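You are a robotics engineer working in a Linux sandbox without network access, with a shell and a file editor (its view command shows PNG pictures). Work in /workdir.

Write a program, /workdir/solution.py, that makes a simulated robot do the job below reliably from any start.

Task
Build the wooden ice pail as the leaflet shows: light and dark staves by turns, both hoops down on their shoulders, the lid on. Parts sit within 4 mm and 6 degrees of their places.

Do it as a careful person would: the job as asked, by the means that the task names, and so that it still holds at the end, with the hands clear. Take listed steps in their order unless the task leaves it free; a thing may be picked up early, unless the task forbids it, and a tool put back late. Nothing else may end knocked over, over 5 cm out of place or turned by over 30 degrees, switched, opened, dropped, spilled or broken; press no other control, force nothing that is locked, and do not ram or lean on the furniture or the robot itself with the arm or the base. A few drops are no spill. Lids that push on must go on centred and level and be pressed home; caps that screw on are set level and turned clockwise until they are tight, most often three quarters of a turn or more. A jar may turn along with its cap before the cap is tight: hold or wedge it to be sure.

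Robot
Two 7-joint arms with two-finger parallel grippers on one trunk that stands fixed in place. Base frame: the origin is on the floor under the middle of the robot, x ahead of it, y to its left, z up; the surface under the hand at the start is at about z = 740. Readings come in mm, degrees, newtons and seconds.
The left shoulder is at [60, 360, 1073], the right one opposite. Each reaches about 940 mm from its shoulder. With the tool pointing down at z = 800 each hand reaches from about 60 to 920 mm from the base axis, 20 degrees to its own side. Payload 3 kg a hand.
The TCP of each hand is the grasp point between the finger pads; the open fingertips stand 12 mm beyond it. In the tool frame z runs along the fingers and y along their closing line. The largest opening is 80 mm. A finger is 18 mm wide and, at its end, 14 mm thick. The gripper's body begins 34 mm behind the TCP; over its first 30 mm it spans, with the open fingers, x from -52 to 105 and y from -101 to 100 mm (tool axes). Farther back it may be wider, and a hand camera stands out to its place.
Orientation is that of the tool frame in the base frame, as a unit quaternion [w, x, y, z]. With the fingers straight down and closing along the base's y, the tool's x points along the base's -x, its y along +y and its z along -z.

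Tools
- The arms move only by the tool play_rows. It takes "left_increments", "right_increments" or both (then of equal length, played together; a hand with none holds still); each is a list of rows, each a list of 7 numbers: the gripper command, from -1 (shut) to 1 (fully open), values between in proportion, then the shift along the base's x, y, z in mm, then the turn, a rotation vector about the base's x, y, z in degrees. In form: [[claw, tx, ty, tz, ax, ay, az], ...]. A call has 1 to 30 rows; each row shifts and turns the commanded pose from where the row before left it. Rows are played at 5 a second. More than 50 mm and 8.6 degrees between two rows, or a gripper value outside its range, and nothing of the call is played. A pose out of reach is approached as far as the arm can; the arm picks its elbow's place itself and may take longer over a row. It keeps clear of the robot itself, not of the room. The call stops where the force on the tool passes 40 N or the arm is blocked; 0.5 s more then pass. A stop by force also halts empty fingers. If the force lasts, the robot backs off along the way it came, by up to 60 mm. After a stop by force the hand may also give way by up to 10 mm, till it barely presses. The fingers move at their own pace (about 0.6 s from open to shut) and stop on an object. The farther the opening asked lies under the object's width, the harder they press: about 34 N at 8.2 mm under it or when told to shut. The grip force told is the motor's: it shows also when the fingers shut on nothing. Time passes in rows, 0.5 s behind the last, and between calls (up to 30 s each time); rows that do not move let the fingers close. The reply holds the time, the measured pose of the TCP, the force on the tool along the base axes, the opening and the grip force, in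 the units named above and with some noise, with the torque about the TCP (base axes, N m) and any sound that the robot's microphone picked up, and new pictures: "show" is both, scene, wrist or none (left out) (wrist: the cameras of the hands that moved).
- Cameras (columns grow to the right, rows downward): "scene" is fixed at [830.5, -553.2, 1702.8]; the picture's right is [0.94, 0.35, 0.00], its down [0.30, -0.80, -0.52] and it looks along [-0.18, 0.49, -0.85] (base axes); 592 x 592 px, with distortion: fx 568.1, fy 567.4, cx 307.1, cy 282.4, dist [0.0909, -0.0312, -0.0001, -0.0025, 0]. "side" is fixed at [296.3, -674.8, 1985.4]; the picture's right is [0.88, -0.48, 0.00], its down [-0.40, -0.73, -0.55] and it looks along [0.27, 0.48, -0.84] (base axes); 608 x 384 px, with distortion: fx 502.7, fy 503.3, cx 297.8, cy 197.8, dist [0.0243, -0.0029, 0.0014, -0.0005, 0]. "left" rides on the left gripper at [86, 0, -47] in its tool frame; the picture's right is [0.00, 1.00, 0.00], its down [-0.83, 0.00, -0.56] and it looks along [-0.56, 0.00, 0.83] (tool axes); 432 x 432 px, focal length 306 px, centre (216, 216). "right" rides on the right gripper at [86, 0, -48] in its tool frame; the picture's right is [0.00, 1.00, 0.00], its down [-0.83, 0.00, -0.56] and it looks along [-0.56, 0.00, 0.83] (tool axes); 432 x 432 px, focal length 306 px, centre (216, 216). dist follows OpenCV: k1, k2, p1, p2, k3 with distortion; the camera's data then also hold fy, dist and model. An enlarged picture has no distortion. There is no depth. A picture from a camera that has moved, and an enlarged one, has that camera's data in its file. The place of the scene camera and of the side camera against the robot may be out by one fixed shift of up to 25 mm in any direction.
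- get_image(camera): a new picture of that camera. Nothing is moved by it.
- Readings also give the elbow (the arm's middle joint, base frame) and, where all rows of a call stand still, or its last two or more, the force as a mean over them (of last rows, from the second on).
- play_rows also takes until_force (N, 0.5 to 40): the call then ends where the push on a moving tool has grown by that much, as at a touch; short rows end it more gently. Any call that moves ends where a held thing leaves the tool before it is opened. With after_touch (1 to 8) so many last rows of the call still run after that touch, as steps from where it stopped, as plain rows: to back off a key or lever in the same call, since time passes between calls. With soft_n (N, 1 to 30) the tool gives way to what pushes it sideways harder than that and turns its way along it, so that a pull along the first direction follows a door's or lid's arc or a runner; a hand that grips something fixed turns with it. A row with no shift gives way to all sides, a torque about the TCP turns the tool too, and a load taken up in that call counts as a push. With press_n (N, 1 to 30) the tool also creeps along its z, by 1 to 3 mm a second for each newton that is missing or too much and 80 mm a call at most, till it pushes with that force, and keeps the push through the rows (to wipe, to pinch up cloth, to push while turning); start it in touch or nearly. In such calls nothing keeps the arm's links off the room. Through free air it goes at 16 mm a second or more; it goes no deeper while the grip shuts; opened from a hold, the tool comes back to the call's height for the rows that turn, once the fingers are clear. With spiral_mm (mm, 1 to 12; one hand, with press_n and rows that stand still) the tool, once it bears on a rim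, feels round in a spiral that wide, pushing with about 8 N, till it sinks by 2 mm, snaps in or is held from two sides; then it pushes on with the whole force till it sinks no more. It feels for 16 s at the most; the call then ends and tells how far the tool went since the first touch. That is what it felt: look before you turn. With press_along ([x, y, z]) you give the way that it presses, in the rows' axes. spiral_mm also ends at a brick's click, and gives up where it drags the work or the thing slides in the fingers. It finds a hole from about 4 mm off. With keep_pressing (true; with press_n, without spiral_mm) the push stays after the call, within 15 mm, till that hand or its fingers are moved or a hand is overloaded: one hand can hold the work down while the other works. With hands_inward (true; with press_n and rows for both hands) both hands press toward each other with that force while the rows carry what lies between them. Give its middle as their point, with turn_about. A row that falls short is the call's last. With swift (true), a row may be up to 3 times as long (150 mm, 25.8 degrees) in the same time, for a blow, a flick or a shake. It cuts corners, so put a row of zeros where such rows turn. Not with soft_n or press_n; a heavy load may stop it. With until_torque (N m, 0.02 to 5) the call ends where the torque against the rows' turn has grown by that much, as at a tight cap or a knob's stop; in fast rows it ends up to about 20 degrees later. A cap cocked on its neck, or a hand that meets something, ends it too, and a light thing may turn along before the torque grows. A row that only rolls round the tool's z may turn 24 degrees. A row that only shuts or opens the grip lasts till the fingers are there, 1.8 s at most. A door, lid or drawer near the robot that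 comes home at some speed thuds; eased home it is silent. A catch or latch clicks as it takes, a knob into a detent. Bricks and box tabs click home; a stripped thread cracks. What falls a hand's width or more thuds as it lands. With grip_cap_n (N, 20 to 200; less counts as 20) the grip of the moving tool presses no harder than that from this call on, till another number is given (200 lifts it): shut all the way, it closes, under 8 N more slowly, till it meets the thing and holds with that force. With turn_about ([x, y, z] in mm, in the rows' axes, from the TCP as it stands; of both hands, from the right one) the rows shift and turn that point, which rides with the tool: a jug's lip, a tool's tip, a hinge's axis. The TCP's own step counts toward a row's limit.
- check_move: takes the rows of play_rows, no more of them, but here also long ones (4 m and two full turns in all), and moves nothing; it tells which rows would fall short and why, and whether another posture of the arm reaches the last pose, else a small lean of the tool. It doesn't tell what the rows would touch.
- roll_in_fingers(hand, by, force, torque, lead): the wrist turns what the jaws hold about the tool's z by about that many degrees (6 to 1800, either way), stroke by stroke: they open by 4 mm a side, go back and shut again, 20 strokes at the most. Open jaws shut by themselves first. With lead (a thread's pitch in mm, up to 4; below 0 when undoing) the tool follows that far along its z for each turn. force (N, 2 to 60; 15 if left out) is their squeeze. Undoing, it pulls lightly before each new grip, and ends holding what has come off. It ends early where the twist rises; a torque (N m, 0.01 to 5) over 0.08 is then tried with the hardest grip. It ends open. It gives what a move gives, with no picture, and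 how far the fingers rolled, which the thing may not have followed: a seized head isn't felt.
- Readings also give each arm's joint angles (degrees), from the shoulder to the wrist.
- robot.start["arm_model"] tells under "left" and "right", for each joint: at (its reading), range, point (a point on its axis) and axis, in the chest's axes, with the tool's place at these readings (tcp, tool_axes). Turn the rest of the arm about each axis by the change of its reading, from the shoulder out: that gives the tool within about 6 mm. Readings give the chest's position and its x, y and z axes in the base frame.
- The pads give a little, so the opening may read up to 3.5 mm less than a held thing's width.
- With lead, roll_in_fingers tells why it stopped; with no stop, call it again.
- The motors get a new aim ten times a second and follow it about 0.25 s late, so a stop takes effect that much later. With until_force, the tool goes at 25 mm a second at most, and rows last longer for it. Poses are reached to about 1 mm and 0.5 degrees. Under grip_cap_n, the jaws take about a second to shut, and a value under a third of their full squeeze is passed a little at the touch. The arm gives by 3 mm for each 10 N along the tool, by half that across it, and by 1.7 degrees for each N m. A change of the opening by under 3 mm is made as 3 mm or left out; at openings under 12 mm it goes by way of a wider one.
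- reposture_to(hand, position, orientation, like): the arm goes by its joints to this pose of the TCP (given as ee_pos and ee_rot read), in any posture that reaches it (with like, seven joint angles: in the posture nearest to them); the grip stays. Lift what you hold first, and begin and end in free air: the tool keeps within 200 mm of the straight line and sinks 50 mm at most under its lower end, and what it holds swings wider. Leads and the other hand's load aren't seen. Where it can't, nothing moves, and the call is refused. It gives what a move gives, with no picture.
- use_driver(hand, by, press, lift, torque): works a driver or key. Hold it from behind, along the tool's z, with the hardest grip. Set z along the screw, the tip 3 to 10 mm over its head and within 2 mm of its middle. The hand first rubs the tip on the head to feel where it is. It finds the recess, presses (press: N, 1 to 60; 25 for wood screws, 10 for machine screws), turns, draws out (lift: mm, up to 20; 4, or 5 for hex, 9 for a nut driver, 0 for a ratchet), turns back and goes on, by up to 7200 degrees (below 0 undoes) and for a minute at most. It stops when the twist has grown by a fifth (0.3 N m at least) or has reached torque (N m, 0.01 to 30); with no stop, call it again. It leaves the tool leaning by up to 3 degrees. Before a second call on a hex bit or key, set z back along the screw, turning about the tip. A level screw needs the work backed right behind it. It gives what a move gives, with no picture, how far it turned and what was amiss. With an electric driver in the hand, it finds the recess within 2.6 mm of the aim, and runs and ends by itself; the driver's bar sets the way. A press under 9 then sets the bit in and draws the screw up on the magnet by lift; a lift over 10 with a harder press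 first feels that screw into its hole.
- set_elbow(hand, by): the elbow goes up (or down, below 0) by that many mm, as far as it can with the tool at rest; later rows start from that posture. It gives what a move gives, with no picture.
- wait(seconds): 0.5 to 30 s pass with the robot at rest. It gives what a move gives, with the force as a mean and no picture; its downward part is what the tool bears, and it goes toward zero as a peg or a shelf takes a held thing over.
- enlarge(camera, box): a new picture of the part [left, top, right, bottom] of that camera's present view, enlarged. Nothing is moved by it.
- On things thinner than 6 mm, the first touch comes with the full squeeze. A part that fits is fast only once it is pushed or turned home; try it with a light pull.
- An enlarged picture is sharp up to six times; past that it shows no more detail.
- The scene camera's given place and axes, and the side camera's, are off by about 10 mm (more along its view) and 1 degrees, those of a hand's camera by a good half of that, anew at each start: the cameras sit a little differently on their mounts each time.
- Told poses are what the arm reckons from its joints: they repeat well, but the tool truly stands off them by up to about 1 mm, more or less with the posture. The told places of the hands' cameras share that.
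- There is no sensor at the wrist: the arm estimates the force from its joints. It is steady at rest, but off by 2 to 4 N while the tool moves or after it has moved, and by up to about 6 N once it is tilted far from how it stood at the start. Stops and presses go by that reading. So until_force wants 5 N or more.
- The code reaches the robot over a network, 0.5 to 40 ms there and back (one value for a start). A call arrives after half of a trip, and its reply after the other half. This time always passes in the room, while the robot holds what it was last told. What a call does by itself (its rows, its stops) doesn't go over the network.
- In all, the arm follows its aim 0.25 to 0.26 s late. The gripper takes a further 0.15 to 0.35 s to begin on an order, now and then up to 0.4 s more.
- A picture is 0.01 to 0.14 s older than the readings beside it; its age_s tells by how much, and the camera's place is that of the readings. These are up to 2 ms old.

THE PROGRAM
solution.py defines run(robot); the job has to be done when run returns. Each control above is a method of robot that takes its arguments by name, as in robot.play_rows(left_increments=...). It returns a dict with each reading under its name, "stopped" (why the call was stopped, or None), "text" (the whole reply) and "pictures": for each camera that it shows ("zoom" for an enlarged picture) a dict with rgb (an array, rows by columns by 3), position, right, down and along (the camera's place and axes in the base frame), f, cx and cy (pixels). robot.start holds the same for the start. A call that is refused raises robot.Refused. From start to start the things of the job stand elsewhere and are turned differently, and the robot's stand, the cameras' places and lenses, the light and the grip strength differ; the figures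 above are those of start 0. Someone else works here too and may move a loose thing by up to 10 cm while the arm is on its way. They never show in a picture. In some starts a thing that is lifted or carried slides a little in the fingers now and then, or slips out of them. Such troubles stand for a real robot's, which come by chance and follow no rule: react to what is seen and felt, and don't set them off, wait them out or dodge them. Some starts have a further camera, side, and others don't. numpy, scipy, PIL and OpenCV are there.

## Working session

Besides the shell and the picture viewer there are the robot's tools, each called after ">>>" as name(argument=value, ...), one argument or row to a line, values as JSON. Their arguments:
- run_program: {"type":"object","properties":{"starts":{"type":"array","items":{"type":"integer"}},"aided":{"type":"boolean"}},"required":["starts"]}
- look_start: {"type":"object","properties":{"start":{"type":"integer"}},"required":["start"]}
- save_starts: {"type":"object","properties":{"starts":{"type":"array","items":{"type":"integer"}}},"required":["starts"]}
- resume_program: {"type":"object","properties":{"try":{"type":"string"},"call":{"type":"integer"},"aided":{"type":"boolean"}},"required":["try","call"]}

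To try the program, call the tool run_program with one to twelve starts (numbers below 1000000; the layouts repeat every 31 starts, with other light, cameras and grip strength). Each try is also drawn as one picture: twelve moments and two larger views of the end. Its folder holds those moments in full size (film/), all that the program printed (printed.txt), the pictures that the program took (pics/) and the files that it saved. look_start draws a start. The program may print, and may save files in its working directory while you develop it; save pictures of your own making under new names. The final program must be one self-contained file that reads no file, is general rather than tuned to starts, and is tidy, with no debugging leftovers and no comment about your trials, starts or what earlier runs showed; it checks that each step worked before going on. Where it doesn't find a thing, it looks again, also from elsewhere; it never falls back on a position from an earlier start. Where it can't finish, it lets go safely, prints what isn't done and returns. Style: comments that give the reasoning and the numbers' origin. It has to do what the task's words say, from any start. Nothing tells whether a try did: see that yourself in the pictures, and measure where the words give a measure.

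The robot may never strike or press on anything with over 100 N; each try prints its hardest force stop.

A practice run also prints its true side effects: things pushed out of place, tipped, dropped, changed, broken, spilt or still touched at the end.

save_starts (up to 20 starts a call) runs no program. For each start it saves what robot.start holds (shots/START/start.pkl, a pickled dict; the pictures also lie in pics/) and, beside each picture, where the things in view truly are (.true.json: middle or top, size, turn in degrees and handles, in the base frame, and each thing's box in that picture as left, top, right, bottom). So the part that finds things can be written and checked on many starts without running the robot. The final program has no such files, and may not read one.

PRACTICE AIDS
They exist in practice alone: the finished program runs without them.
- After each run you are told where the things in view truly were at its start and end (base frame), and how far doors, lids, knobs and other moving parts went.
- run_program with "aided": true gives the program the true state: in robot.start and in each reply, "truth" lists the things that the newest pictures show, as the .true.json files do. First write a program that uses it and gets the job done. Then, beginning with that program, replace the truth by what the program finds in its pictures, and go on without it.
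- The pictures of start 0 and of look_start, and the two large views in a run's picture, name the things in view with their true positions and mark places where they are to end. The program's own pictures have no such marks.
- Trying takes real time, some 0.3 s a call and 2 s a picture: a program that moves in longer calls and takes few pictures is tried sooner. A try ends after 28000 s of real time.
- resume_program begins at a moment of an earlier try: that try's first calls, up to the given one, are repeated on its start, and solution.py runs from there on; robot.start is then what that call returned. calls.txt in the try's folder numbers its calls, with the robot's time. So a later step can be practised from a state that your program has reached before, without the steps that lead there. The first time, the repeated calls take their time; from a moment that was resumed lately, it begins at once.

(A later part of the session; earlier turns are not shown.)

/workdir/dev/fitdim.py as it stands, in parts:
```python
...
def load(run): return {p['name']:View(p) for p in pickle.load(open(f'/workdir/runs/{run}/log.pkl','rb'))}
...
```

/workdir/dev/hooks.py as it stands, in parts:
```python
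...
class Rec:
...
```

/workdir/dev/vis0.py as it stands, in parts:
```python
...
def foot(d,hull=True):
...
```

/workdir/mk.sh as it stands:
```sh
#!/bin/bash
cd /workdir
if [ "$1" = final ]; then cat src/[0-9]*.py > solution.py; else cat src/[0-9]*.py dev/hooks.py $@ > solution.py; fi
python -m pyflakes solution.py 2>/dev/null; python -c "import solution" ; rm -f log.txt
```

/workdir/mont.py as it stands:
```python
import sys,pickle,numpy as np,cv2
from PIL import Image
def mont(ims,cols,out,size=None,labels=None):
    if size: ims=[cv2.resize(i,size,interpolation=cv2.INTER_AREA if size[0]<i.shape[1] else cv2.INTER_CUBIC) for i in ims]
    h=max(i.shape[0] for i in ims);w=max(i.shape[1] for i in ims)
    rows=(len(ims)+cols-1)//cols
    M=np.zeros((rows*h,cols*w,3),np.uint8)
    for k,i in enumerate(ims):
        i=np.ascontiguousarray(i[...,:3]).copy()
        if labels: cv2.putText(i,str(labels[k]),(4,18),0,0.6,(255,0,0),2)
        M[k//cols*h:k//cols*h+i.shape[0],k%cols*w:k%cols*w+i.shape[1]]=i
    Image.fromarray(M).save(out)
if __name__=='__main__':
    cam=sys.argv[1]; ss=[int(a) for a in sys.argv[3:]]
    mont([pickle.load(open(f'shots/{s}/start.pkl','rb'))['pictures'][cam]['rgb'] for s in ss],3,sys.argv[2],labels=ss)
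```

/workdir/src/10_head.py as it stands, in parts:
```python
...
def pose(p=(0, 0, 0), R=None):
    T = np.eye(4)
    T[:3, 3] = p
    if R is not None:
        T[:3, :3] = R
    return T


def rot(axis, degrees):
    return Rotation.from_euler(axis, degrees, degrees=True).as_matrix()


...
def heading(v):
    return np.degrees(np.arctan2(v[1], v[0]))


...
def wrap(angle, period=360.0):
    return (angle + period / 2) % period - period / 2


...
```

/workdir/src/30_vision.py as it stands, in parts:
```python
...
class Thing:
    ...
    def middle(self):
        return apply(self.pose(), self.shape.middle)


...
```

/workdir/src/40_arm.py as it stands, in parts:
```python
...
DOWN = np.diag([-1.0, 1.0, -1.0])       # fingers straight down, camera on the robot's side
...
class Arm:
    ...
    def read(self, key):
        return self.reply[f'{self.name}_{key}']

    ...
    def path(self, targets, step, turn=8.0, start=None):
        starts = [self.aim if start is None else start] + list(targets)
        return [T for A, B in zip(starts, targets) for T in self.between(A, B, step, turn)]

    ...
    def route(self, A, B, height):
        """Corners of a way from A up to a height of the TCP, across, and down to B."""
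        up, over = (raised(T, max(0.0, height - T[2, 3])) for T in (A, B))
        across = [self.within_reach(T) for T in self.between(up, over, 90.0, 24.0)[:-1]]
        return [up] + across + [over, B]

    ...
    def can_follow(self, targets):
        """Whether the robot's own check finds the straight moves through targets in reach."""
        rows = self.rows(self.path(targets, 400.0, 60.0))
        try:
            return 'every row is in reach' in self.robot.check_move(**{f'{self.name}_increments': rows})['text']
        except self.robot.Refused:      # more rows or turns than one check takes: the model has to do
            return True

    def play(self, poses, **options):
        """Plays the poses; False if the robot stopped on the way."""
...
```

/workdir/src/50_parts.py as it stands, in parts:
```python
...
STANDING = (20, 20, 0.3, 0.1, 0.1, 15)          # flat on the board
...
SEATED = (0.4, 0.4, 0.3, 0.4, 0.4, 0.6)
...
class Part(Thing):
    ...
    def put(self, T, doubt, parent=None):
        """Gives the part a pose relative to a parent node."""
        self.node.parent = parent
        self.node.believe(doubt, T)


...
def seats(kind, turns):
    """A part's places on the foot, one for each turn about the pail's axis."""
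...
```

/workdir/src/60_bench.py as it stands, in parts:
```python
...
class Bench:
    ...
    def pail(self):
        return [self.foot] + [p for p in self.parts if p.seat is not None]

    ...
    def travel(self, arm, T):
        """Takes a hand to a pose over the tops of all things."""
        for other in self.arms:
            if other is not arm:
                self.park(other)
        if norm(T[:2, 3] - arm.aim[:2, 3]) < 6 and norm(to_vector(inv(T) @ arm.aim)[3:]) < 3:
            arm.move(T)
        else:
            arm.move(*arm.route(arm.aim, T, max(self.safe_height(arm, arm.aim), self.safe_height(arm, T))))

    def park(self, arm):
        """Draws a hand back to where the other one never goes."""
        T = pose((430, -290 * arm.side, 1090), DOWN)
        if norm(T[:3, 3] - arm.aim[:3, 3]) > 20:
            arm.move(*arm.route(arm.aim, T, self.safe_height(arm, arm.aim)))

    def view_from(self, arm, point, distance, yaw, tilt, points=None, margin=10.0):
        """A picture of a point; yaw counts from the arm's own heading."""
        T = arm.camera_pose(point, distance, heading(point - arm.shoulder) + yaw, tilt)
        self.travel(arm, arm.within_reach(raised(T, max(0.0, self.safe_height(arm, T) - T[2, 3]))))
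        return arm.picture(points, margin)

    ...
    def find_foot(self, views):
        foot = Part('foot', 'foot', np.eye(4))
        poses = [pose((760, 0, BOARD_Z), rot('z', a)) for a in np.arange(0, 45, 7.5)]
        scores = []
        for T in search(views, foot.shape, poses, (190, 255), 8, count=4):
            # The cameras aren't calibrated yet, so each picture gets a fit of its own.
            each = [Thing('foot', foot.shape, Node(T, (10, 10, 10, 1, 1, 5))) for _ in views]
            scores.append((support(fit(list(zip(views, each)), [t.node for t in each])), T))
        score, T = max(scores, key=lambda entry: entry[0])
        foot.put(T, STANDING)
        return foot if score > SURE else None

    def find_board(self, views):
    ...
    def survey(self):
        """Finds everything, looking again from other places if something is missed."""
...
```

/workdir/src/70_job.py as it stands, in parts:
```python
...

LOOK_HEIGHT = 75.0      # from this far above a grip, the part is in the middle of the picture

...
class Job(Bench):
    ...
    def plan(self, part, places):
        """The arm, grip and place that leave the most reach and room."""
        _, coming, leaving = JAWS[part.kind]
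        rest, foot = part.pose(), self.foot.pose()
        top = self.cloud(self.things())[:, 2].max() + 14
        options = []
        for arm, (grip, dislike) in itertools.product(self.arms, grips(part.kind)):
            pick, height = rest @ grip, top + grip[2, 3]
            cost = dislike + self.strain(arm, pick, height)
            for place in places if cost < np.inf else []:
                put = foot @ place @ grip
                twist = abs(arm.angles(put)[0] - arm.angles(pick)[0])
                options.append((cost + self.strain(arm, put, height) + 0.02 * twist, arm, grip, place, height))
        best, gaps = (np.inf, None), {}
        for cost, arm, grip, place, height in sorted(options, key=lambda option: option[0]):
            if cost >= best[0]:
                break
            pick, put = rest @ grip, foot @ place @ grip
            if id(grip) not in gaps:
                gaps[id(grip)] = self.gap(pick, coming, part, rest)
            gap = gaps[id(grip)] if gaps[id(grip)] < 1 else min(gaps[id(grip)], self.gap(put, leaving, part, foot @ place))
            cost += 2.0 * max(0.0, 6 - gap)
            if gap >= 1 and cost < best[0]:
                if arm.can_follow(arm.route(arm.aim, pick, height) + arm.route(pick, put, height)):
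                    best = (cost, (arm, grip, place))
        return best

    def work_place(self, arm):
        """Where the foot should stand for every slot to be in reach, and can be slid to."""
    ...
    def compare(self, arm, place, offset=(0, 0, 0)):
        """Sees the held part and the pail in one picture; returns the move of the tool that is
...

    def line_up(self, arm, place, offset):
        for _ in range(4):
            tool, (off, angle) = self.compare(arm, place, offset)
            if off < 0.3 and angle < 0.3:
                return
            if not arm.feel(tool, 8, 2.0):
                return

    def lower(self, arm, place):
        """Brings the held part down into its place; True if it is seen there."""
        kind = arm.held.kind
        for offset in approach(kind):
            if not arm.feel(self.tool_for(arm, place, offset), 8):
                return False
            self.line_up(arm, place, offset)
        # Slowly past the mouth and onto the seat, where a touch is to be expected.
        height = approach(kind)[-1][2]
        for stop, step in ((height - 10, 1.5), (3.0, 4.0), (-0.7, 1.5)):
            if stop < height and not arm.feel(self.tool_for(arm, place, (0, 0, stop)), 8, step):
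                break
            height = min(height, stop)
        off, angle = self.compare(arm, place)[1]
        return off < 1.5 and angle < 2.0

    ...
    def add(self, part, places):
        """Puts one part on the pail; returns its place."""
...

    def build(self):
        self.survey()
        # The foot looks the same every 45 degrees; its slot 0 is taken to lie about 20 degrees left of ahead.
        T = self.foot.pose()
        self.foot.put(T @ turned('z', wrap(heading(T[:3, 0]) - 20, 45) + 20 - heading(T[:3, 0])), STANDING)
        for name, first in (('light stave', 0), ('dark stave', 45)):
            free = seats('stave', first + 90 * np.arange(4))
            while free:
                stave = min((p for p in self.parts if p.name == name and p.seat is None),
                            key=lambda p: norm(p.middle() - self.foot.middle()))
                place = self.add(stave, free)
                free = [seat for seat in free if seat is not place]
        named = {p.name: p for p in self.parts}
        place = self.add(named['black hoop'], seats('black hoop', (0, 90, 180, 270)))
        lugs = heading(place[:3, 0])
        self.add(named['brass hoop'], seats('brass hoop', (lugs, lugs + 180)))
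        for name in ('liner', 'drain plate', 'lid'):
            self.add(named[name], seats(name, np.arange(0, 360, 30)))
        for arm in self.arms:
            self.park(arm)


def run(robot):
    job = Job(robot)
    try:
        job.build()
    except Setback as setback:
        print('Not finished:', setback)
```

```bash
cd /workdir/runs/008_start0; cat log.txt | cut -c1-260; ls *.jpg
```

```text
[  14 t  17.4]  foot [768.   -31.75 749.     0.     0.     0.  ] [0.84, 0.54, 0.53, 0.38]
[  40 t  61.2]  calib True [array([  2.63,   3.88, -10.51,   0.71,   0.09,  -0.41]), array([ 2.52,  5.34, -6.6 ,  0.01, -0.2 ,  0.19])] [769.61 -29.28 748.99  -0.01   0.03   0.06] [0.88, 0.89, 0.92, 0.91, 0.97, 0.89, 0.96, 0.96]
[  40 t  61.2]  board [739.5  -29.27 748.29   0.03   0.16   0.04] [0.9, 0.64, 0.65]
[  40 t  61.2]  staves True [0.86, 0.84, 0.82, 0.78, 0.95, 0.95, 0.96, 0.94]
[  40 t  61.2]  find liner True [774.29 141.7  749.8    0.93   1.61  23.63] [0.78, 0.54, 0.52, 0.32]
[  40 t  61.2]  find lid True [ 835.6  -210.35  748.27   -0.08    0.01    1.52] [0.93, 0.51, 0.49, 0.47]
[  40 t  61.2]  find drain plate True [ 717.28 -193.41  749.32    0.2     0.18    1.55] [0.89, 0.57, 0.46, 0.4]
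[  40 t  61.2]  find brass hoop True [ 753.78 -393.85  748.25   -0.31    0.63  165.4 ] [0.96, 0.9, 0.9, 0.88, 0.79, 0.71]
[  40 t  61.2]  find black hoop True [793.17 368.23 748.67   0.11  -0.5   37.15] [0.81, 0.72, 0.72, 0.69, 0.52, 0.51]
[  40 t  61.2] board [739.5  -29.27 748.29   0.03   0.16   0.04]
[  40 t  61.2] foot [769.61 -29.28 748.99  -0.01   0.03   0.06]
[  40 t  61.2] light stave [ 630.48   76.15  748.73   -0.24    0.05 -179.17]
[  40 t  61.2] light stave [ 630.4   159.1   748.76   -0.23    0.05 -179.42]
[  40 t  61.2] light stave [ 630.47  241.85  748.77   -0.24    0.04 -179.79]
[  40 t  61.2] light stave [630.23 325.17 748.75   0.25  -0.05 179.57]
[  40 t  61.2] dark stave [ 630.19 -133.52  748.64    0.18   -0.05  179.8 ]
[  40 t  61.2] dark stave [ 630.19 -216.7   748.71    0.2    -0.05  179.93]
[  40 t  61.2] dark stave [ 630.34 -299.65  748.55   -0.2     0.05 -179.54]
[  40 t  61.2] dark stave [ 630.45 -382.89  748.58   -0.22    0.04 -179.71]
[  40 t  61.2] liner [774.29 141.7  749.8    0.93   1.61  23.63]
[  40 t  61.2] lid [ 835.6  -210.35  748.27   -0.08    0.01    1.52]
[  40 t  61.2] drain plate [ 717.28 -193.41  749.32    0.2     0.18    1.55]
[  40 t  61.2] brass hoop [ 753.78 -393.85  748.25   -0.31    0.63  165.4 ]
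[  40 t  61.2] black hoop [793.17 368.23 748.67   0.11  -0.5   37.15]
[  40 t  61.2] []
[  40 t  61.2] === add light stave
[  41 t  61.2]   plan light stave right cost 0.0 slot 180 yaw 91>90 tilt -0 stretch 628 645
[  45 t  78.3]   look light stave True [ 631.76   75.88  749.12   -0.06   -0.01 -179.99] [0.94, 0.94]
[  48 t  82.4]   look light stave True [ 631.76   76.1   749.19   -0.06   -0.03 -179.99] [0.97, 0.97]
[  55 t  91.9]  took light stave w 8.0 f 34.0 inhand [ 0.71 -0.27 -0.34 -0.08 -0.02 -0.07] [0.95] F [0.0, 0.2, -0.8]
[  59 t  95.8]   cmp (6, 0, 120.0) err [ 0.81  0.99  0.09  0.03 -0.05 -0.12] inhand [ 0.81 -0.26 -0.42 -0.08  0.06 -0.1 ] foot [770.61 -29.51   0.02] [0.95, 0.83] F [-1.0, 1.4, 0.2]
[  62 t  97.7]   cmp (6, 0, 120.0) err [ 0.21 -0.31 -0.06  0.03 -0.05 -0.15] inhand [ 0.83 -0.26 -0.42 -0.07  0.06 -0.1 ] foot [770.6  -29.52   0.05] [0.94, 0.85] F [-0.1, 0.0, 0.3]
[  65 t  99.6]   cmp (6, 0, 120.0) err [ 0.2  -0.27 -0.05  0.04 -0.05 -0.16] inhand [ 0.83 -0.26 -0.42 -0.07  0.07 -0.09] foot [770.59 -29.49   0.05] [0.94, 0.85] F [-0.1, 0.0, 0.4]
[  68 t 101.5]   cmp (6, 0, 120.0) err [-0.12  0.68 -0.15  0.04 -0.06  0.41] inhand [ 0.82 -0.26 -0.42 -0.08  0.07 -0.1 ] foot [770.82 -29.37  -0.01] [0.94, 0.84] F [-0.6, 0.5, 0.3]
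[  72 t 108.9]   cmp (6, 0, 24) err [-0.28  0.2   1.18  0.04 -0.05 -0.14] inhand [ 0.85 -0.26 -0.47 -0.07  0.06 -0.08] foot [770.64 -29.12   0.05] [0.95, 0.95] F [-1.6, 0.2, 0.8]
[  75 t 110.7]   cmp (6, 0, 24) err [ 0.48  0.14  0.14  0.03 -0.03 -0.22] inhand [ 0.85 -0.26 -0.47 -0.06  0.06 -0.09] foot [770.85 -29.25   0.14] [0.95, 0.96] F [-1.6, 0.8, -0.6]
[  78 t 112.6]   cmp (6, 0, 24) err [-0.64 -0.49 -0.14 -0.07  0.28  0.15] inhand [ 0.86 -0.26 -0.46 -0.07  0.05 -0.09] foot [770.7  -29.16   0.14] [0.95, 0.95] F [-1.7, 0.7, -0.4]
[  81 t 114.5]   cmp (6, 0, 24) err [ 0.1  -0.24 -0.14  0.09 -0.2   0.13] inhand [ 0.83 -0.26 -0.46 -0.07  0.06 -0.09] foot [770.51 -29.25   0.16] [0.95, 0.97] F [-1.5, 0.5, 0.0]
[  85 t 117.3]   cmp (0, 0, 24) err [ 0.38  0.21  0.22 -0.03  0.22 -0.37] inhand [ 0.8  -0.26 -0.43 -0.11  0.08 -0.09] foot [770.82 -29.16   0.16] [0.95, 0.97] F [-2.1, -0.1, 1.9]
[  88 t 119.2]   cmp (0, 0, 24) err [ 0.42 -0.66 -0.01 -0.33 -0.41  0.12] inhand [ 0.79 -0.26 -0.41 -0.11  0.09 -0.08] foot [770.56 -29.22   0.17] [0.95, 0.94] F [-1.5, 0.2, 1.1]
[  91 t 121.0]   cmp (0, 0, 24) err [-0.5  -0.23 -0.18 -0.04  0.2   0.14] inhand [ 0.76 -0.27 -0.38 -0.13  0.11 -0.08] foot [770.88 -29.46   0.15] [0.95, 0.95] F [-0.7, 0.5, 0.7]
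[  94 t 122.9]   cmp (0, 0, 24) err [-0.52 -0.21 -0.15 -0.03  0.21  0.14] inhand [ 0.75 -0.27 -0.38 -0.13  0.11 -0.09] foot [770.87 -29.44   0.15] [0.95, 0.96] F [-0.7, 0.5, 0.7]
[ 100 t 128.9]   cmp (0, 0, 0) err [ 0.45  0.59  0.18  0.09 -0.21 -0.28] inhand [ 0.69 -0.26 -0.35 -0.09  0.05 -0.1 ] foot [770.73 -29.19   0.1 ] [0.95, 0.97] F [1.1, 0.0, 2.7]
[ 100 t 128.9]  lower True
[ 101 t 128.9]  work place [730.73 -21.19 749.21   0.01  -0.01  10.1 ] from [770.73 -29.19 749.21   0.01  -0.01   0.1 ]
[ 105 t 135.1]  cmp (0, 0, 0) err [ 0.14 -0.38  1.36  0.28  1.01  0.09] inhand [ 0.72 -0.36 -0.38  0.93  0.09 -0.15] foot [732.92 -22.14  10.23] [0.92, 0.96] F [2.3, 0.0, 0.6]
[ 107 t 136.2]  cmp (0, 0, 1) err [ 0.06 -0.4   0.37  0.26  1.03  0.05] inhand [ 0.73 -0.36 -0.38  0.95  0.08 -0.12] foot [732.91 -22.13  10.24] [0.92, 0.96] F [2.4, 0.1, 0.6]
[ 110 t 138.3]  cmp (0, 0, 1) err [ 0.4  -0.52  0.14 -0.21 -0.25 -0.01] inhand [ 0.66 -0.34 -0.32  0.55  0.11 -0.05] foot [732.78 -21.82  10.22] [0.96, 0.97] F [0.2, 1.2, 0.5]
[ 113 t 140.2]  cmp (0, 0, 1) err [ 0.42 -0.5   0.11 -0.21 -0.26  0.04] inhand [ 0.66 -0.33 -0.31  0.53  0.13 -0.08] foot [732.77 -21.84  10.19] [0.96, 0.97] F [0.1, 1.2, 0.5]
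[ 116 t 142.1]  cmp (0, 0, 1) err [ 0.44  0.37 -0.06  0.33 -0.31 -0.04] inhand [ 0.68 -0.31 -0.31  0.31  0.15 -0.03] foot [732.89 -22.    10.19] [0.96, 0.96] F [0.0, 1.3, 0.3]
[ 121 t 148.4] === add light stave
[ 122 t 148.4]    check left hand would fall short: row 10, 11, 12 (row 10: the arm would meet the other arm; short by 16.0 mm and 8.0 degrees; no clear posture reaches the last pose from here; it does with the tool turned b
[ 123 t 148.4]   plan light stave right cost 3.5 slot 90 yaw 91>10 tilt 8 stretch 664 658
[ 127 t 152.8]   look light stave True [631.91 158.72 749.13   0.05  -0.   179.99] [0.92, 0.92]
[ 130 t 156.6]   look light stave True [ 631.69  159.04  749.16   -0.05   -0.01 -179.97] [0.93, 0.93]
[ 137 t 166.1]  took light stave w 7.7 f 34.3 inhand [-0.11 -0.16 -0.06  0.78  0.16 -0.11] [0.93] F [-0.2, 0.8, -0.3]
[ 141 t 171.5]   cmp (6, 0, 120.0) err [ 0.7  -1.35 -0.13 -0.13 -0.06 -0.06] inhand [-0.03 -0.16 -0.15  0.92 -0.05 -0.13] foot [731.99 -22.3   10.26] [0.92, 0.88] F [-1.4, -0.4, 1.5]
[ 144 t 173.4]   cmp (6, 0, 120.0) err [-0.73  0.26 -0.28  0.4   0.05 -0.09] inhand [-0.06 -0.16 -0.1   0.94 -0.01 -0.13] foot [731.89 -22.17  10.27] [0.92, 0.89] F [-1.1, 0.8, 1.2]
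[ 147 t 175.3]   cmp (6, 0, 120.0) err [ 0.11  0.55  0.51 -0.18 -0.04  0.33] inhand [ 0.07 -0.17 -0.23  0.94 -0.09 -0.1 ] foot [731.93 -22.14  10.33] [0.92, 0.91] F [-1.6, 0.3, 0.6]
[ 150 t 177.1]   cmp (6, 0, 120.0) err [ 0.08 -0.61 -0.33 -0.11 -0.02 -0.09] inhand [-0.02 -0.16 -0.13  0.95 -0.01 -0.14] foot [731.87 -22.05  10.27] [0.92, 0.9] F [-2.1, 0.2, 0.5]
[ 154 t 184.3]   cmp (6, 0, 24) err [-0.03 -0.24  0.48 -0.08 -0.01 -0.04] inhand [ 0.02 -0.15 -0.16  0.97  0.01 -0.16] foot [731.99 -22.11  10.26] [0.95, 0.94] F [-0.3, 0.0, 2.1]
[ 157 t 186.2]   cmp (6, 0, 24) err [-0.17  0.56 -0.62  0.42  0.09 -0.02] inhand [ 0.   -0.15 -0.14  0.98  0.02 -0.17] foot [732.1  -22.05  10.24] [0.95, 0.93] F [0.4, 0.6, 1.4]
[ 160 t 188.1]   cmp (6, 0, 24) err [ 0.   -0.22  0.19 -0.08 -0.   -0.04] inhand [ 0.   -0.15 -0.13  0.98  0.01 -0.17] foot [732.1  -22.23  10.26] [0.95, 0.93] F [0.1, 0.5, -0.4]
[ 163 t 190.2]   cmp (0, 0, 24) err [ 0.13  0.63  0.06 -0.1   0.07 -0.1 ] inhand [ 0.04 -0.16 -0.16  1.05 -0.01 -0.13] foot [731.92 -22.22  10.28] [0.89, 0.94] F [-1.6, 0.4, -0.2]
[ 166 t 192.1]   cmp (0, 0, 24) err [-0.64 -0.43  0.05 -0.08  0.05 -0.08] inhand [ 0.07 -0.16 -0.19  1.05  0.   -0.12] foot [732.16 -21.98  10.23] [0.94, 0.96] F [-2.1, 0.4, 0.0]
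[ 169 t 194.0]   cmp (0, 0, 24) err [ 0.31 -0.35 -0.09 -0.12  0.11 -0.04] inhand [ 0.03 -0.17 -0.17  1.09 -0.04 -0.11] foot [732.08 -22.29  10.18] [0.91, 0.94] F [-1.9, -0.5, 0.2]
[ 172 t 195.9]   cmp (0, 0, 24) err [ 0.32 -0.37 -0.1  -0.11  0.11 -0.07] inhand [ 0.03 -0.17 -0.16  1.09 -0.03 -0.11] foot [732.08 -22.28  10.22] [0.91, 0.95] F [-2.0, -0.5, 0.1]
[ 178 t 201.8]   cmp (0, 0, 0) err [-0.01  0.74  0.38  0.24 -0.31  0.39] inhand [ 0.09 -0.14 -0.17  0.92  0.02 -0.18] foot [732.36 -22.07  10.24] [0.89, 0.94] F [0.9, -0.3, 3.5]
[ 178 t 201.8]  lower True
[ 181 t 206.2] === add light stave
[ 182 t 206.2]    check left hand would fall short: row 10, 11, 12, 13, 14 (row 10: the arm would meet the other arm; short by 14.0 mm and 4.0 degrees; no clear posture reaches the last pose from here; it does with the tool 
[ 183 t 206.2]    check left hand would fall short: row 11, 12, 13, 14, 15, 16, 17, 18, 19, 20 (row 11: the arm would meet the other arm; short by 6.0 mm and 4.0 degrees; no clear posture reaches the last pose from here; it 
[ 184 t 206.2]    check left hand would fall short: row 10, 11, 12, 13, 14 (row 10: the arm would meet the other arm; short by 21.0 mm and 6.0 degrees; no clear posture reaches the last pose from here)
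[ 185 t 206.2]    check left hand would fall short: row 12, 13, 14, 15, 16, 17, 18, 19, 20, 21 (row 12: the arm would meet the other arm; short by 3.0 mm and 2.0 degrees; no clear posture reaches the last pose from here; it 
[ 186 t 206.2]    check left hand would fall short: row 11, 12, 13, 14, 15, 16, 17 (row 11: the arm would meet the other arm; short by 33.0 mm and 18.0 degrees; no clear posture reaches the last pose from here)
[ 187 t 206.2]    check left hand would fall short: row 11, 12, 13, 14, 15, 16, 17, 18, 19, 20 (row 11: the arm would meet the other arm; short by 8.0 mm and 6.0 degrees; no clear posture reaches the last pose from here)
[ 188 t 206.2]    check left hand would fall short: row 11, 12, 13, 14, 15, 16, 17 (row 11: the arm would meet the other arm; short by 26.0 mm and 15.0 degrees; no clear posture reaches the last pose from here)
[ 189 t 206.2]    check left hand would fall short: row 11, 12, 13, 14, 15, 16, 17, 18, 19, 20 (row 11: the arm would meet the other arm; short by 10.0 mm and 7.0 degrees; no clear posture reaches the last pose from here)
[ 189 t 206.2]   plan none
[ 189 t 206.2]   SETBACK in take no way to bring the light stave to its place
o0045_look.jpg
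o0048_look.jpg
o0055_took.jpg
o0059_cmp.jpg
o0062_cmp.jpg
o0065_cmp.jpg
o0068_cmp.jpg
o0072_cmp.jpg
o0075_cmp.jpg
o0078_cmp.jpg
o0081_cmp.jpg
o0085_cmp.jpg
o0088_cmp.jpg
o0091_cmp.jpg
o0094_cmp.jpg
o0100_cmp.jpg
o0105_cmp.jpg
o0107_cmp.jpg
o0110_cmp.jpg
o0113_cmp.jpg
o0116_cmp.jpg
o0127_look.jpg
o0130_look.jpg
o0137_took.jpg
o0141_cmp.jpg
o0144_cmp.jpg
o0147_cmp.jpg
o0150_cmp.jpg
o0154_cmp.jpg
o0157_cmp.jpg
o0160_cmp.jpg
o0163_cmp.jpg
o0166_cmp.jpg
o0169_cmp.jpg
o0172_cmp.jpg
o0178_cmp.jpg
```

```bash
cd /workdir; python - <<'EOF'
s=open('src/70_job.py').read()
s=s.replace('''            if gap >= 1 and cost < best[0]:
                if arm.can_follow(arm.route(arm.aim, pick, height) + arm.route(pick, put, height)):
                    best = (cost, (arm, grip, place))
        return best
''','''            if gap >= 1 and cost < best[0]:
                self.make_way(arm)
                if arm.can_follow(arm.route(arm.aim, pick, height) + arm.route(pick, put, height)):
                    best = (cost, (arm, grip, place))
        return best
''')
a=s.index("    def build(self):")
b=s.index("def run(robot)")
s=s[:a]+'''    def free_seats(self, part):
        """The places that the leaflet leaves for a part."""
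        taken = {p.name: [] for p in self.parts}
        for p in self.pail()[1:]:
            taken[p.name].append(heading(p.seat[:3, 0]))
        if part.kind == 'stave':
            turns = 90 * np.arange(4) + (45 if part.name == 'dark stave' else 0)
            turns = [t for t in turns if all(abs(wrap(t - u)) > 1 for u in taken[part.name])]
        elif part.kind == 'black hoop':         # lugs over light staves
            turns = (0, 90, 180, 270)
        elif part.kind == 'brass hoop':         # lugs over the black hoop's
            turns = taken['black hoop'][0] + np.array([0, 180])
        else:
            turns = np.arange(0, 360, 30)
        return seats(part.kind, turns)

    def build(self):
        self.survey()
        for name in ORDER:
            while True:
                loose = [p for p in self.parts if p.name == name and p.seat is None]
                if not loose:
                    break
                part = min(loose, key=lambda p: norm(p.middle() - self.foot.middle()))
                self.add(part, self.free_seats(part))
        for arm in self.arms:
            self.park(arm)


'''+s[b:]
s=s.replace("LOOK_HEIGHT = 75.0 ","ORDER = ('light stave', 'dark stave', 'black hoop', 'brass hoop', 'liner', 'drain plate', 'lid')\nLOOK_HEIGHT = 75.0 ")
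s=s.replace('''    def line_up(self, arm, place, offset):
        for _ in range(4):
            tool, (off, angle) = self.compare(arm, place, offset)
            if off < 0.3 and angle < 0.3:
                return
''','''    def line_up(self, arm, place, offset, tolerance=0.5):
        for _ in range(4):
            tool, (off, angle) = self.compare(arm, place, offset)
            if off < tolerance and angle < tolerance:
                return
''')
s=s.replace('''            self.line_up(arm, place, offset)
        # Slowly''','''            self.line_up(arm, place, offset, 1.2 if offset[0] else 0.5)
        # Slowly''')
open('src/70_job.py','w').write(s)
s=open('src/60_bench.py').read()
s=s.replace('''        for other in self.arms:
            if other is not arm:
                self.park(other)
        if norm(T''','''        self.make_way(arm)
        if norm(T''')
s=s.replace('''    def view_from(self''','''    def make_way(self, arm):
        for other in self.arms:
            if other is not arm:
                self.park(other)

    def view_from(self''')
s=s.replace('''        score, T = max(scores, key=lambda entry: entry[0])
        foot.put(T, STANDING)
''','''        score, T = max(scores, key=lambda entry: entry[0])
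        # The foot looks the same every 45 degrees; slot 0 is the one nearest to 20 degrees left of ahead.
        foot.put(pose(T[:3, 3], rot('z', 20 + wrap(heading(T[:3, 0]) - 20, 45))), STANDING)
''')
open('src/60_bench.py','w').write(s)
EOF
cat > dev/resume_t.py <<'EOF'
def _resume(s):
    st = pickle.load(open('STATEFILE', 'rb'))
    for a, T, c in zip(s.arms, st['mounts'], st['claws']): a.mount.T = T; a.claw = c
    ts = [Part(n, k, T) for n, k, T, seat in st['things']]
    s.board, s.foot, s.parts = ts[0], ts[1], ts[2:]
    for t, (n, k, T, seat) in zip(ts, st['things']):
        t.seat = seat
        if seat is not None: t.put(seat, SEATED, s.foot.node)
Job.survey = _resume
EOF
cat > rs.sh <<'EOF'
#!/bin/bash
# rs.sh RUN CALL [extra]
cd /workdir; f=$(printf "/workdir/runs/$1/state%04d.pkl" $2)
python - "$f" <<'PY'
import sys,pickle,base64
b=base64.b64encode(open(sys.argv[1],'rb').read()).decode()
s=open('/workdir/dev/resume_t.py').read().replace("pickle.load(open('STATEFILE', 'rb'))",f"pickle.loads(__import__('base64').b64decode('{b}'))")
open('/workdir/dev/resume.py','w').write(s)
PY
./mk.sh dev/resume.py $3
EOF
chmod +x rs.sh; ./rs.sh 008_start0 181; cd runs/008_start0; python - <<'EOF'
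import sys; sys.path.insert(0,'/workdir')
from mont import *
n=['o0048_look','o0055_took','o0059_cmp','o0085_cmp','o0141_cmp','o0178_cmp']
mont([np.array(Image.open(x+'.jpg')) for x in n],3,'/workdir/v/a.png',size=(432,432),labels=n)
EOF
```

```text
(no output)
```

View /workdir/v/a.png

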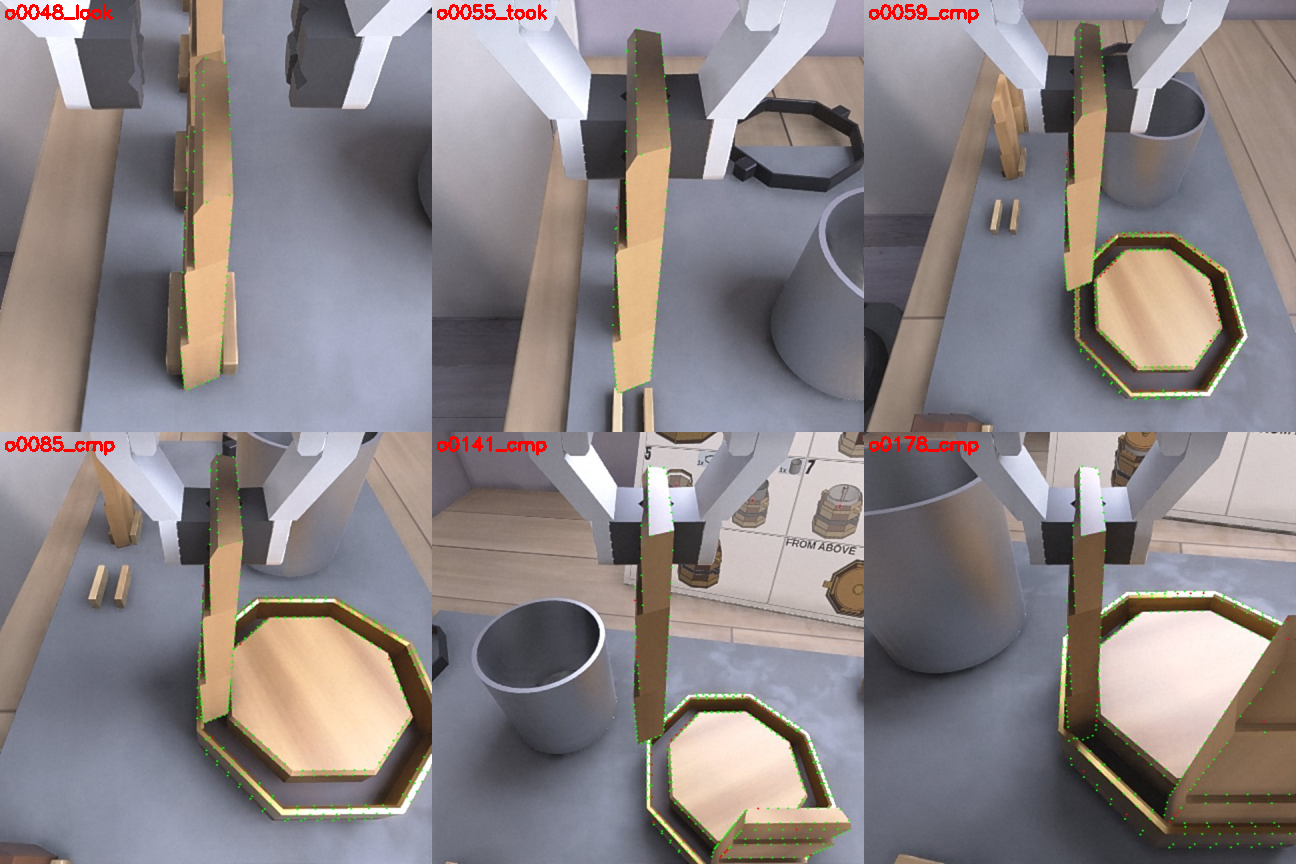

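>>> resume_program(
  try="008_start0",
  call=181,
)

```text
start 0: the program ran to its end; ended at 366 s after 131 calls; force stops 0; side effects: none; picture: runs/009_start0/film.png
truly, at the start (base frame, mm): pail foot middle [770.0, -28.0, 764.0], turned -90.0 degrees; light stave middle [625.0, 77.0, 804.0], turned -90.0 degrees; dark stave middle [624.0, -133.0, 804.0], turned -90.0 degrees; light stave middle [625.0, 160.0, 804.0], turned -90.0 degrees; dark stave middle [624.0, -216.0, 804.0], turned -90.0 degrees; light stave middle [625.0, 243.0, 804.0], turned -90.0 degrees; dark stave middle [624.0, -299.0, 804.0], turned -90.0 degrees; light stave middle [625.0, 326.0, 804.0], turned -90.0 degrees; dark stave middle [624.0, -382.0, 804.0], turned -90.0 degrees; black hoop middle [794.0, 369.0, 757.0], turned 37.0 degrees; brass hoop middle [754.0, -393.0, 755.0], turned 165.0 degrees; steel liner middle [779.0, 141.0, 801.0], turned 82.0 degrees; drain plate middle [718.0, -193.0, 793.0], turned -90.0 degrees; pail lid middle [836.0, -210.0, 770.0], turned -177.0 degrees; door lever middle [389.0, 622.0, 1021.0], turned to -0.0 degrees (shut 0.0, open 40.0); grey work board middle [740.0, -28.0, 750.0], turned -90.0 degrees
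truly, at the end (base frame, mm): pail foot middle [732.0, -21.0, 764.0], turned -80.0 degrees; light stave middle [674.0, -32.0, 814.0], turned -80.0 degrees; dark stave middle [684.0, 13.0, 814.0], turned -125.0 degrees; light stave middle [722.0, 37.0, 814.0], turned -170.0 degrees; dark stave middle [624.0, -216.0, 804.0], turned -90.0 degrees; light stave middle [743.0, -79.0, 814.0], turned 10.0 degrees; dark stave middle [624.0, -299.0, 804.0], turned -90.0 degrees; light stave middle [790.0, -12.0, 814.0], turned 100.0 degrees; dark stave middle [624.0, -382.0, 804.0], turned -90.0 degrees; black hoop middle [794.0, 369.0, 757.0], turned 37.0 degrees; brass hoop middle [754.0, -393.0, 755.0], turned 165.0 degrees; steel liner middle [779.0, 141.0, 801.0], turned 82.0 degrees; drain plate middle [718.0, -193.0, 793.0], turned -90.0 degrees; pail lid middle [836.0, -210.0, 770.0], turned -177.0 degrees; door lever middle [389.0, 622.0, 1021.0], turned to -0.0 degrees (shut 0.0, open 40.0)
truly, parts that move: door lever turns from 0 (shut) to 40 (open) degrees: -0 at the start, -0 to -0 on the way, -0 at the end
Not finished: the left arm was stopped on its way: stopped in row 18 (left hand): the arm was blocked; the commanded pose is now the measured one
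calls 131 pics 30 robot time 366.4 real 302 cpu 5
```

```bash
cd /workdir/runs/009_start0; grep -v ' cmp ' log.txt | cut -c1-330; tail -5 calls.txt | cut -c1-600; ls; ls film
```

```text
[   0 t   0.0] === add light stave
[   2 t 209.8]   plan light stave left cost 18.0 slot -90 yaw -90>10 tilt 15 stretch 483 686
[   6 t 215.9]   look light stave True [631.2  243.54 749.    -0.11   0.   179.89] [0.84, 0.72]
[   9 t 220.1]   look light stave True [ 630.86  240.16  749.03   -0.02   -0.02 -179.71] [0.89, 0.9]
[  16 t 229.9]  took light stave w 8.0 f 34.3 inhand [ 0.   -0.01 -0.57 -0.03 -0.24 -0.06] [0.92] F [-1.1, 1.3, -0.3]
[  40 t 255.6]  lower True
[  43 t 260.0] === add light stave
[  45 t 260.0]   plan light stave left cost 29.5 slot 0 yaw 90>-80 tilt 15 stretch 486 699
[  49 t 266.2]   look light stave True [630.87 324.49 749.1    0.05   0.   179.82] [0.93, 0.93]
[  52 t 270.3]   look light stave True [630.7  324.63 748.97   0.05   0.01 179.76] [0.92, 0.92]
[  59 t 279.8]  took light stave w 8.0 f 33.9 inhand [ 0.07 -0.01  0.16  0.18  0.17  0.03] [0.9] F [-0.5, 2.2, -0.5]
[  80 t 305.6]  lower True
[  83 t 310.2] === add dark stave
[  84 t 310.2]   plan dark stave left cost 0.7 slot 135 yaw -90>-124 tilt 0 stretch 664 629
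[  88 t 314.8]   look dark stave True [ 629.9  -134.99  749.05   -0.05   -0.03 -179.99] [0.73, 0.87, 0.24, 0.73, 0.89]
[  91 t 319.3]   look dark stave True [ 630.12 -135.23  749.      0.08   -0.   -179.47] [0.83, 0.86]
[  98 t 328.8]  took dark stave w 8.0 f 33.7 inhand [-0.84 -0.06  0.14  0.04 -0.06 -0.11] [0.89] F [-1.6, 0.6, -0.7]
[ 126 t 355.7]  lower True
[ 129 t 360.4] === add dark stave
[ 130 t 365.3]    STOP stopped in row 18 (left hand): the arm was blocked; the commanded pose is now the measured one [-0.9, 1.1, 0.4] [464.8, 249.6, 1061.1] w 17.0 []
[ 131 t 366.4]    SETBACK in plan the left arm was stopped on its way: stopped in row 18 (left hand): the arm was blocked; the commanded pose is now the measured one
308 356.9 s wait
309 358.3 s play_rows
310 360.4 s play_rows
311 365.3 s play_rows
312 366.4 s wait
calls.txt
film
film.png
log.txt
o0006_look.jpg
o0009_look.jpg
o0016_took.jpg
o0020_cmp.jpg
o0023_cmp.jpg
o0026_cmp.jpg
o0029_cmp.jpg
o0032_cmp.jpg
o0035_cmp.jpg
o0040_cmp.jpg
o0049_look.jpg
o0052_look.jpg
o0059_took.jpg
o0063_cmp.jpg
o0066_cmp.jpg
o0069_cmp.jpg
o0072_cmp.jpg
o0075_cmp.jpg
o0080_cmp.jpg
o0088_look.jpg
o0091_look.jpg
o0098_took.jpg
o0102_cmp.jpg
o0105_cmp.jpg
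o0108_cmp.jpg
o0111_cmp.jpg
o0114_cmp.jpg
o0117_cmp.jpg
o0120_cmp.jpg
o0126_cmp.jpg
pics
pics.pkl
printed.txt
solution.py
state0000.pkl
state0043.pkl
state0083.pkl
state0129.pkl
00_0s.png
01_23s.png
02_48s.png
03_73s.png
04_96s.png
05_115s.png
06_143s.png
07_170s.png
08_219s.png
09_260s.png
10_328s.png
11_366s.png
```

View /workdir/runs/009_start0/film.png

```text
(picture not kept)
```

```bash
cd /workdir; cat > dev/x.py <<'EOF'
def run(robot):
    j=Job(Rec(robot)); a=j.arms[0]; a.claw=17/40-1
    print(robot.start['arm_model']['left'] if 'arm_model' in robot.start else None)
    T=pose((430,290,1090),DOWN)
    for P in a.path(a.route(a.aim,T,930),40)[1::2]:
        ok=a.play(a.path([P],40))
        print(ok,a.read('ee_pos'),a.read('joint angles'),a.read('elbow'),a.read('contact_force'),a.stopped)
    print(a.reply['text'])
EOF
./mk.sh dev/x.py; python -c "
import pickle
d=pickle.load(open('shots/0/start.pkl','rb'))
print(d['arm_model']['left'])"
```

```text
{'at': [7.26, -15.38, 7.99, 141.29, 2.67, 53.99, 13.37], 'range': [[-164.0, 164.0], [-99.0, 99.0], [-164.0, 164.0], [6.0, 174.0], [-164.0, 164.0], [-33.0, 179.0], [-209.0, 119.0]], 'point': [[60.0, 360.0, 0.0], [60.0, 360.0, 0.0], [-23.2, 370.6, 304.7], [53.5, 349.3, 326.4], [401.9, 262.2, 167.2], [401.9, 262.2, 167.2], [487.5, 241.7, 60.2]], 'axis': [[0.0, 0.0, -1.0], [0.1264, 0.992, 0.0], [0.2631, -0.0335, -0.9642], [0.2581, 0.9654, 0.0369], [-0.7867, 0.1878, 0.5881], [0.2317, 0.9728, -0.0008], [0.0003, 0.0008, 1.0]], 'slides': [False, False, False, False, False, False, False], 'tcp': [487.4, 241.7, -39.8], 'tool_axes': [[-1.0, 0.0005, 0.0003], [0.0005, 1.0, -0.0008], [-0.0003, -0.0008, -1.0]]}
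```

>>> resume_program(
  try="009_start0",
  call=310,
)

```text
start 0: the program ran to its end; ended at 369 s after 12 calls; force stops 0; side effects: none; picture: runs/010_start0/film.png
truly, at the start (base frame, mm): pail foot middle [770.0, -28.0, 764.0], turned -90.0 degrees; light stave middle [625.0, 77.0, 804.0], turned -90.0 degrees; dark stave middle [624.0, -133.0, 804.0], turned -90.0 degrees; light stave middle [625.0, 160.0, 804.0], turned -90.0 degrees; dark stave middle [624.0, -216.0, 804.0], turned -90.0 degrees; light stave middle [625.0, 243.0, 804.0], turned -90.0 degrees; dark stave middle [624.0, -299.0, 804.0], turned -90.0 degrees; light stave middle [625.0, 326.0, 804.0], turned -90.0 degrees; dark stave middle [624.0, -382.0, 804.0], turned -90.0 degrees; black hoop middle [794.0, 369.0, 757.0], turned 37.0 degrees; brass hoop middle [754.0, -393.0, 755.0], turned 165.0 degrees; steel liner middle [779.0, 141.0, 801.0], turned 82.0 degrees; drain plate middle [718.0, -193.0, 793.0], turned -90.0 degrees; pail lid middle [836.0, -210.0, 770.0], turned -177.0 degrees; door lever middle [389.0, 622.0, 1021.0], turned to -0.0 degrees (shut 0.0, open 40.0); grey work board middle [740.0, -28.0, 750.0], turned -90.0 degrees
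truly, at the end (base frame, mm): pail foot middle [719.0, 32.0, 764.0], turned -74.0 degrees; light stave middle [663.0, 16.0, 814.0], turned -74.0 degrees; dark stave middle [769.0, -26.0, 785.0], turned -129.0 degrees; light stave middle [702.0, 88.0, 814.0], turned -164.0 degrees; dark stave middle [624.0, -216.0, 804.0], turned -90.0 degrees; light stave middle [625.0, 241.0, 804.0], turned -90.0 degrees; dark stave middle [624.0, -299.0, 804.0], turned -90.0 degrees; light stave middle [770.0, -91.0, 755.0], turned -166.0 degrees; dark stave middle [624.0, -382.0, 804.0], turned -90.0 degrees; black hoop middle [794.0, 369.0, 757.0], turned 37.0 degrees; brass hoop middle [754.0, -393.0, 755.0], turned 165.0 degrees; steel liner middle [779.0, 141.0, 801.0], turned 82.0 degrees; drain plate middle [718.0, -193.0, 793.0], turned -90.0 degrees; pail lid middle [836.0, -210.0, 770.0], turned -177.0 degrees; door lever middle [389.0, 622.0, 1021.0], turned to -0.0 degrees (shut 0.0, open 40.0)
truly, parts that move: door lever turns from 0 (shut) to 40 (open) degrees: -0 at the start, -0 to -0 on the way, -0 at the end
92, 0.0], [0.2631, -0.0335, -0.9642], [0.2581, 0.9654, 0.0369], [-0.7867, 0.1878, 0.5881], [0.2317, 0.9728, -0.0008], [0.0003, 0.0008, 1.0]], 'slides': [False, False, False, False, False, False, False], 'tcp': [487.4, 241.7, -39.8], 'tool_axes': [[-1.0, 0.0005, 0.0003], [0.0005, 1.0, -0.0008], [-0.0003, -0.0008, -1.0]]}
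True [671.8, 25.8, 1001.0] [55.5, 34.5, -34.4, 86.0, 20.5, 65.9, -100.4] [231.9, 193.0, 1295.1] [-0.5, 0.9, -0.6] None
True [642.9, 56.5, 1011.4] [60.5, 26.6, -38.6, 97.5, 18.4, 62.0, -87.4] [203.1, 211.9, 1326.9] [-0.6, 0.7, 1.0] None
True [614.5, 88.3, 1022.2] [67.1, 19.7, -45.0, 106.5, 15.5, 60.2, -74.2] [177.1, 233.9, 1350.9] [-1.3, 2.0, 0.2] None
True [586.8, 119.6, 1032.3] [71.8, 10.9, -49.3, 115.2, 9.6, 57.6, -58.3] [155.2, 273.0, 1373.2] [-1.5, 0.0, 0.1] None
True [557.8, 150.4, 1043.1] [74.4, 0.5, -51.6, 122.5, 0.4, 57.1, -39.9] [137.2, 325.1, 1389.0] [-0.9, 0.1, 1.4] None
True [529.4, 181.6, 1053.0] [74.7, -11.0, -52.1, 129.0, -10.6, 58.1, -20.0] [120.1, 387.0, 1393.1] [-1.2, 0.7, 0.6] None
True [500.7, 213.0, 1063.7] [67.7, -20.1, -46.4, 134.5, -16.7, 60.8, -3.1] [93.9, 434.1, 1389.1] [-0.7, 1.0, 0.1] None
True [472.7, 244.3, 1074.4] [60.1, -27.8, -40.8, 139.5, -20.2, 63.5, 11.0] [60.9, 466.9, 1382.0] [-1.9, 1.2, 0.9] None
False [448.5, 270.4, 1082.9] [54.7, -34.2, -37.4, 143.3, -22.3, 66.4, 22.5] [30.0, 490.0, 1370.9] [-1.5, -0.1, 0.8] stopped in row 2 (left hand): the arm was blocked; the commanded pose is now the measured one
False [445.3, 272.8, 1083.8] [50.4, -33.5, -33.7, 143.9, -20.1, 66.0, 22.2] [20.8, 479.1, 1373.9] [-0.6, 0.7, 0.3] stopped in row 2 (left hand): the arm was blocked; the commanded pose is now the measured one
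time: 369.5
left_ee_pos: [445.3, 272.8, 1083.8]
left_ee_rot: [0.003, 0.065, 0.998, 0.003]
left_contact_force: [-0.6, 0.7, 0.3]
left_mean force: [-0.57, 0.62, 0.21]
left_wrist_torque: [-0.04, -0.15, 0.06]
left_grip_width: 17.0
left_finger_force: 0.1
left_joint angles: [50.4, -33.5, -33.7, 143.9, -20.1, 66.0, 22.2]
left_elbow: [20.8, 479.1, 1373.9]
right_ee_pos: [430.1, -290.3, 1088.6]
right_ee_rot: [-0.001, 0.001, 1.0, 0.002]
right_contact_force: [-1.0, -0.7, 1.0]
right_mean force: [-1.0, -0.63, 0.97]
right_wrist_torque: [0.11, -0.09, -0.09]
right_grip_width: 17.6
right_finger_force: 0.1
right_joint angles: [-9.3, -32.9, 17.9, 146.4, 10.8, 65.6, 1.4]
right_elbow: [-40.1, -318.0, 1381.1]
chest position: [-0.1, 0.1, 1073.0]
chest axes: [[1.0, 0.0, 0.0], [0.0, 1.0, 0.0], [0.0, 0.0, 1.0]]
stops so far: 2
```

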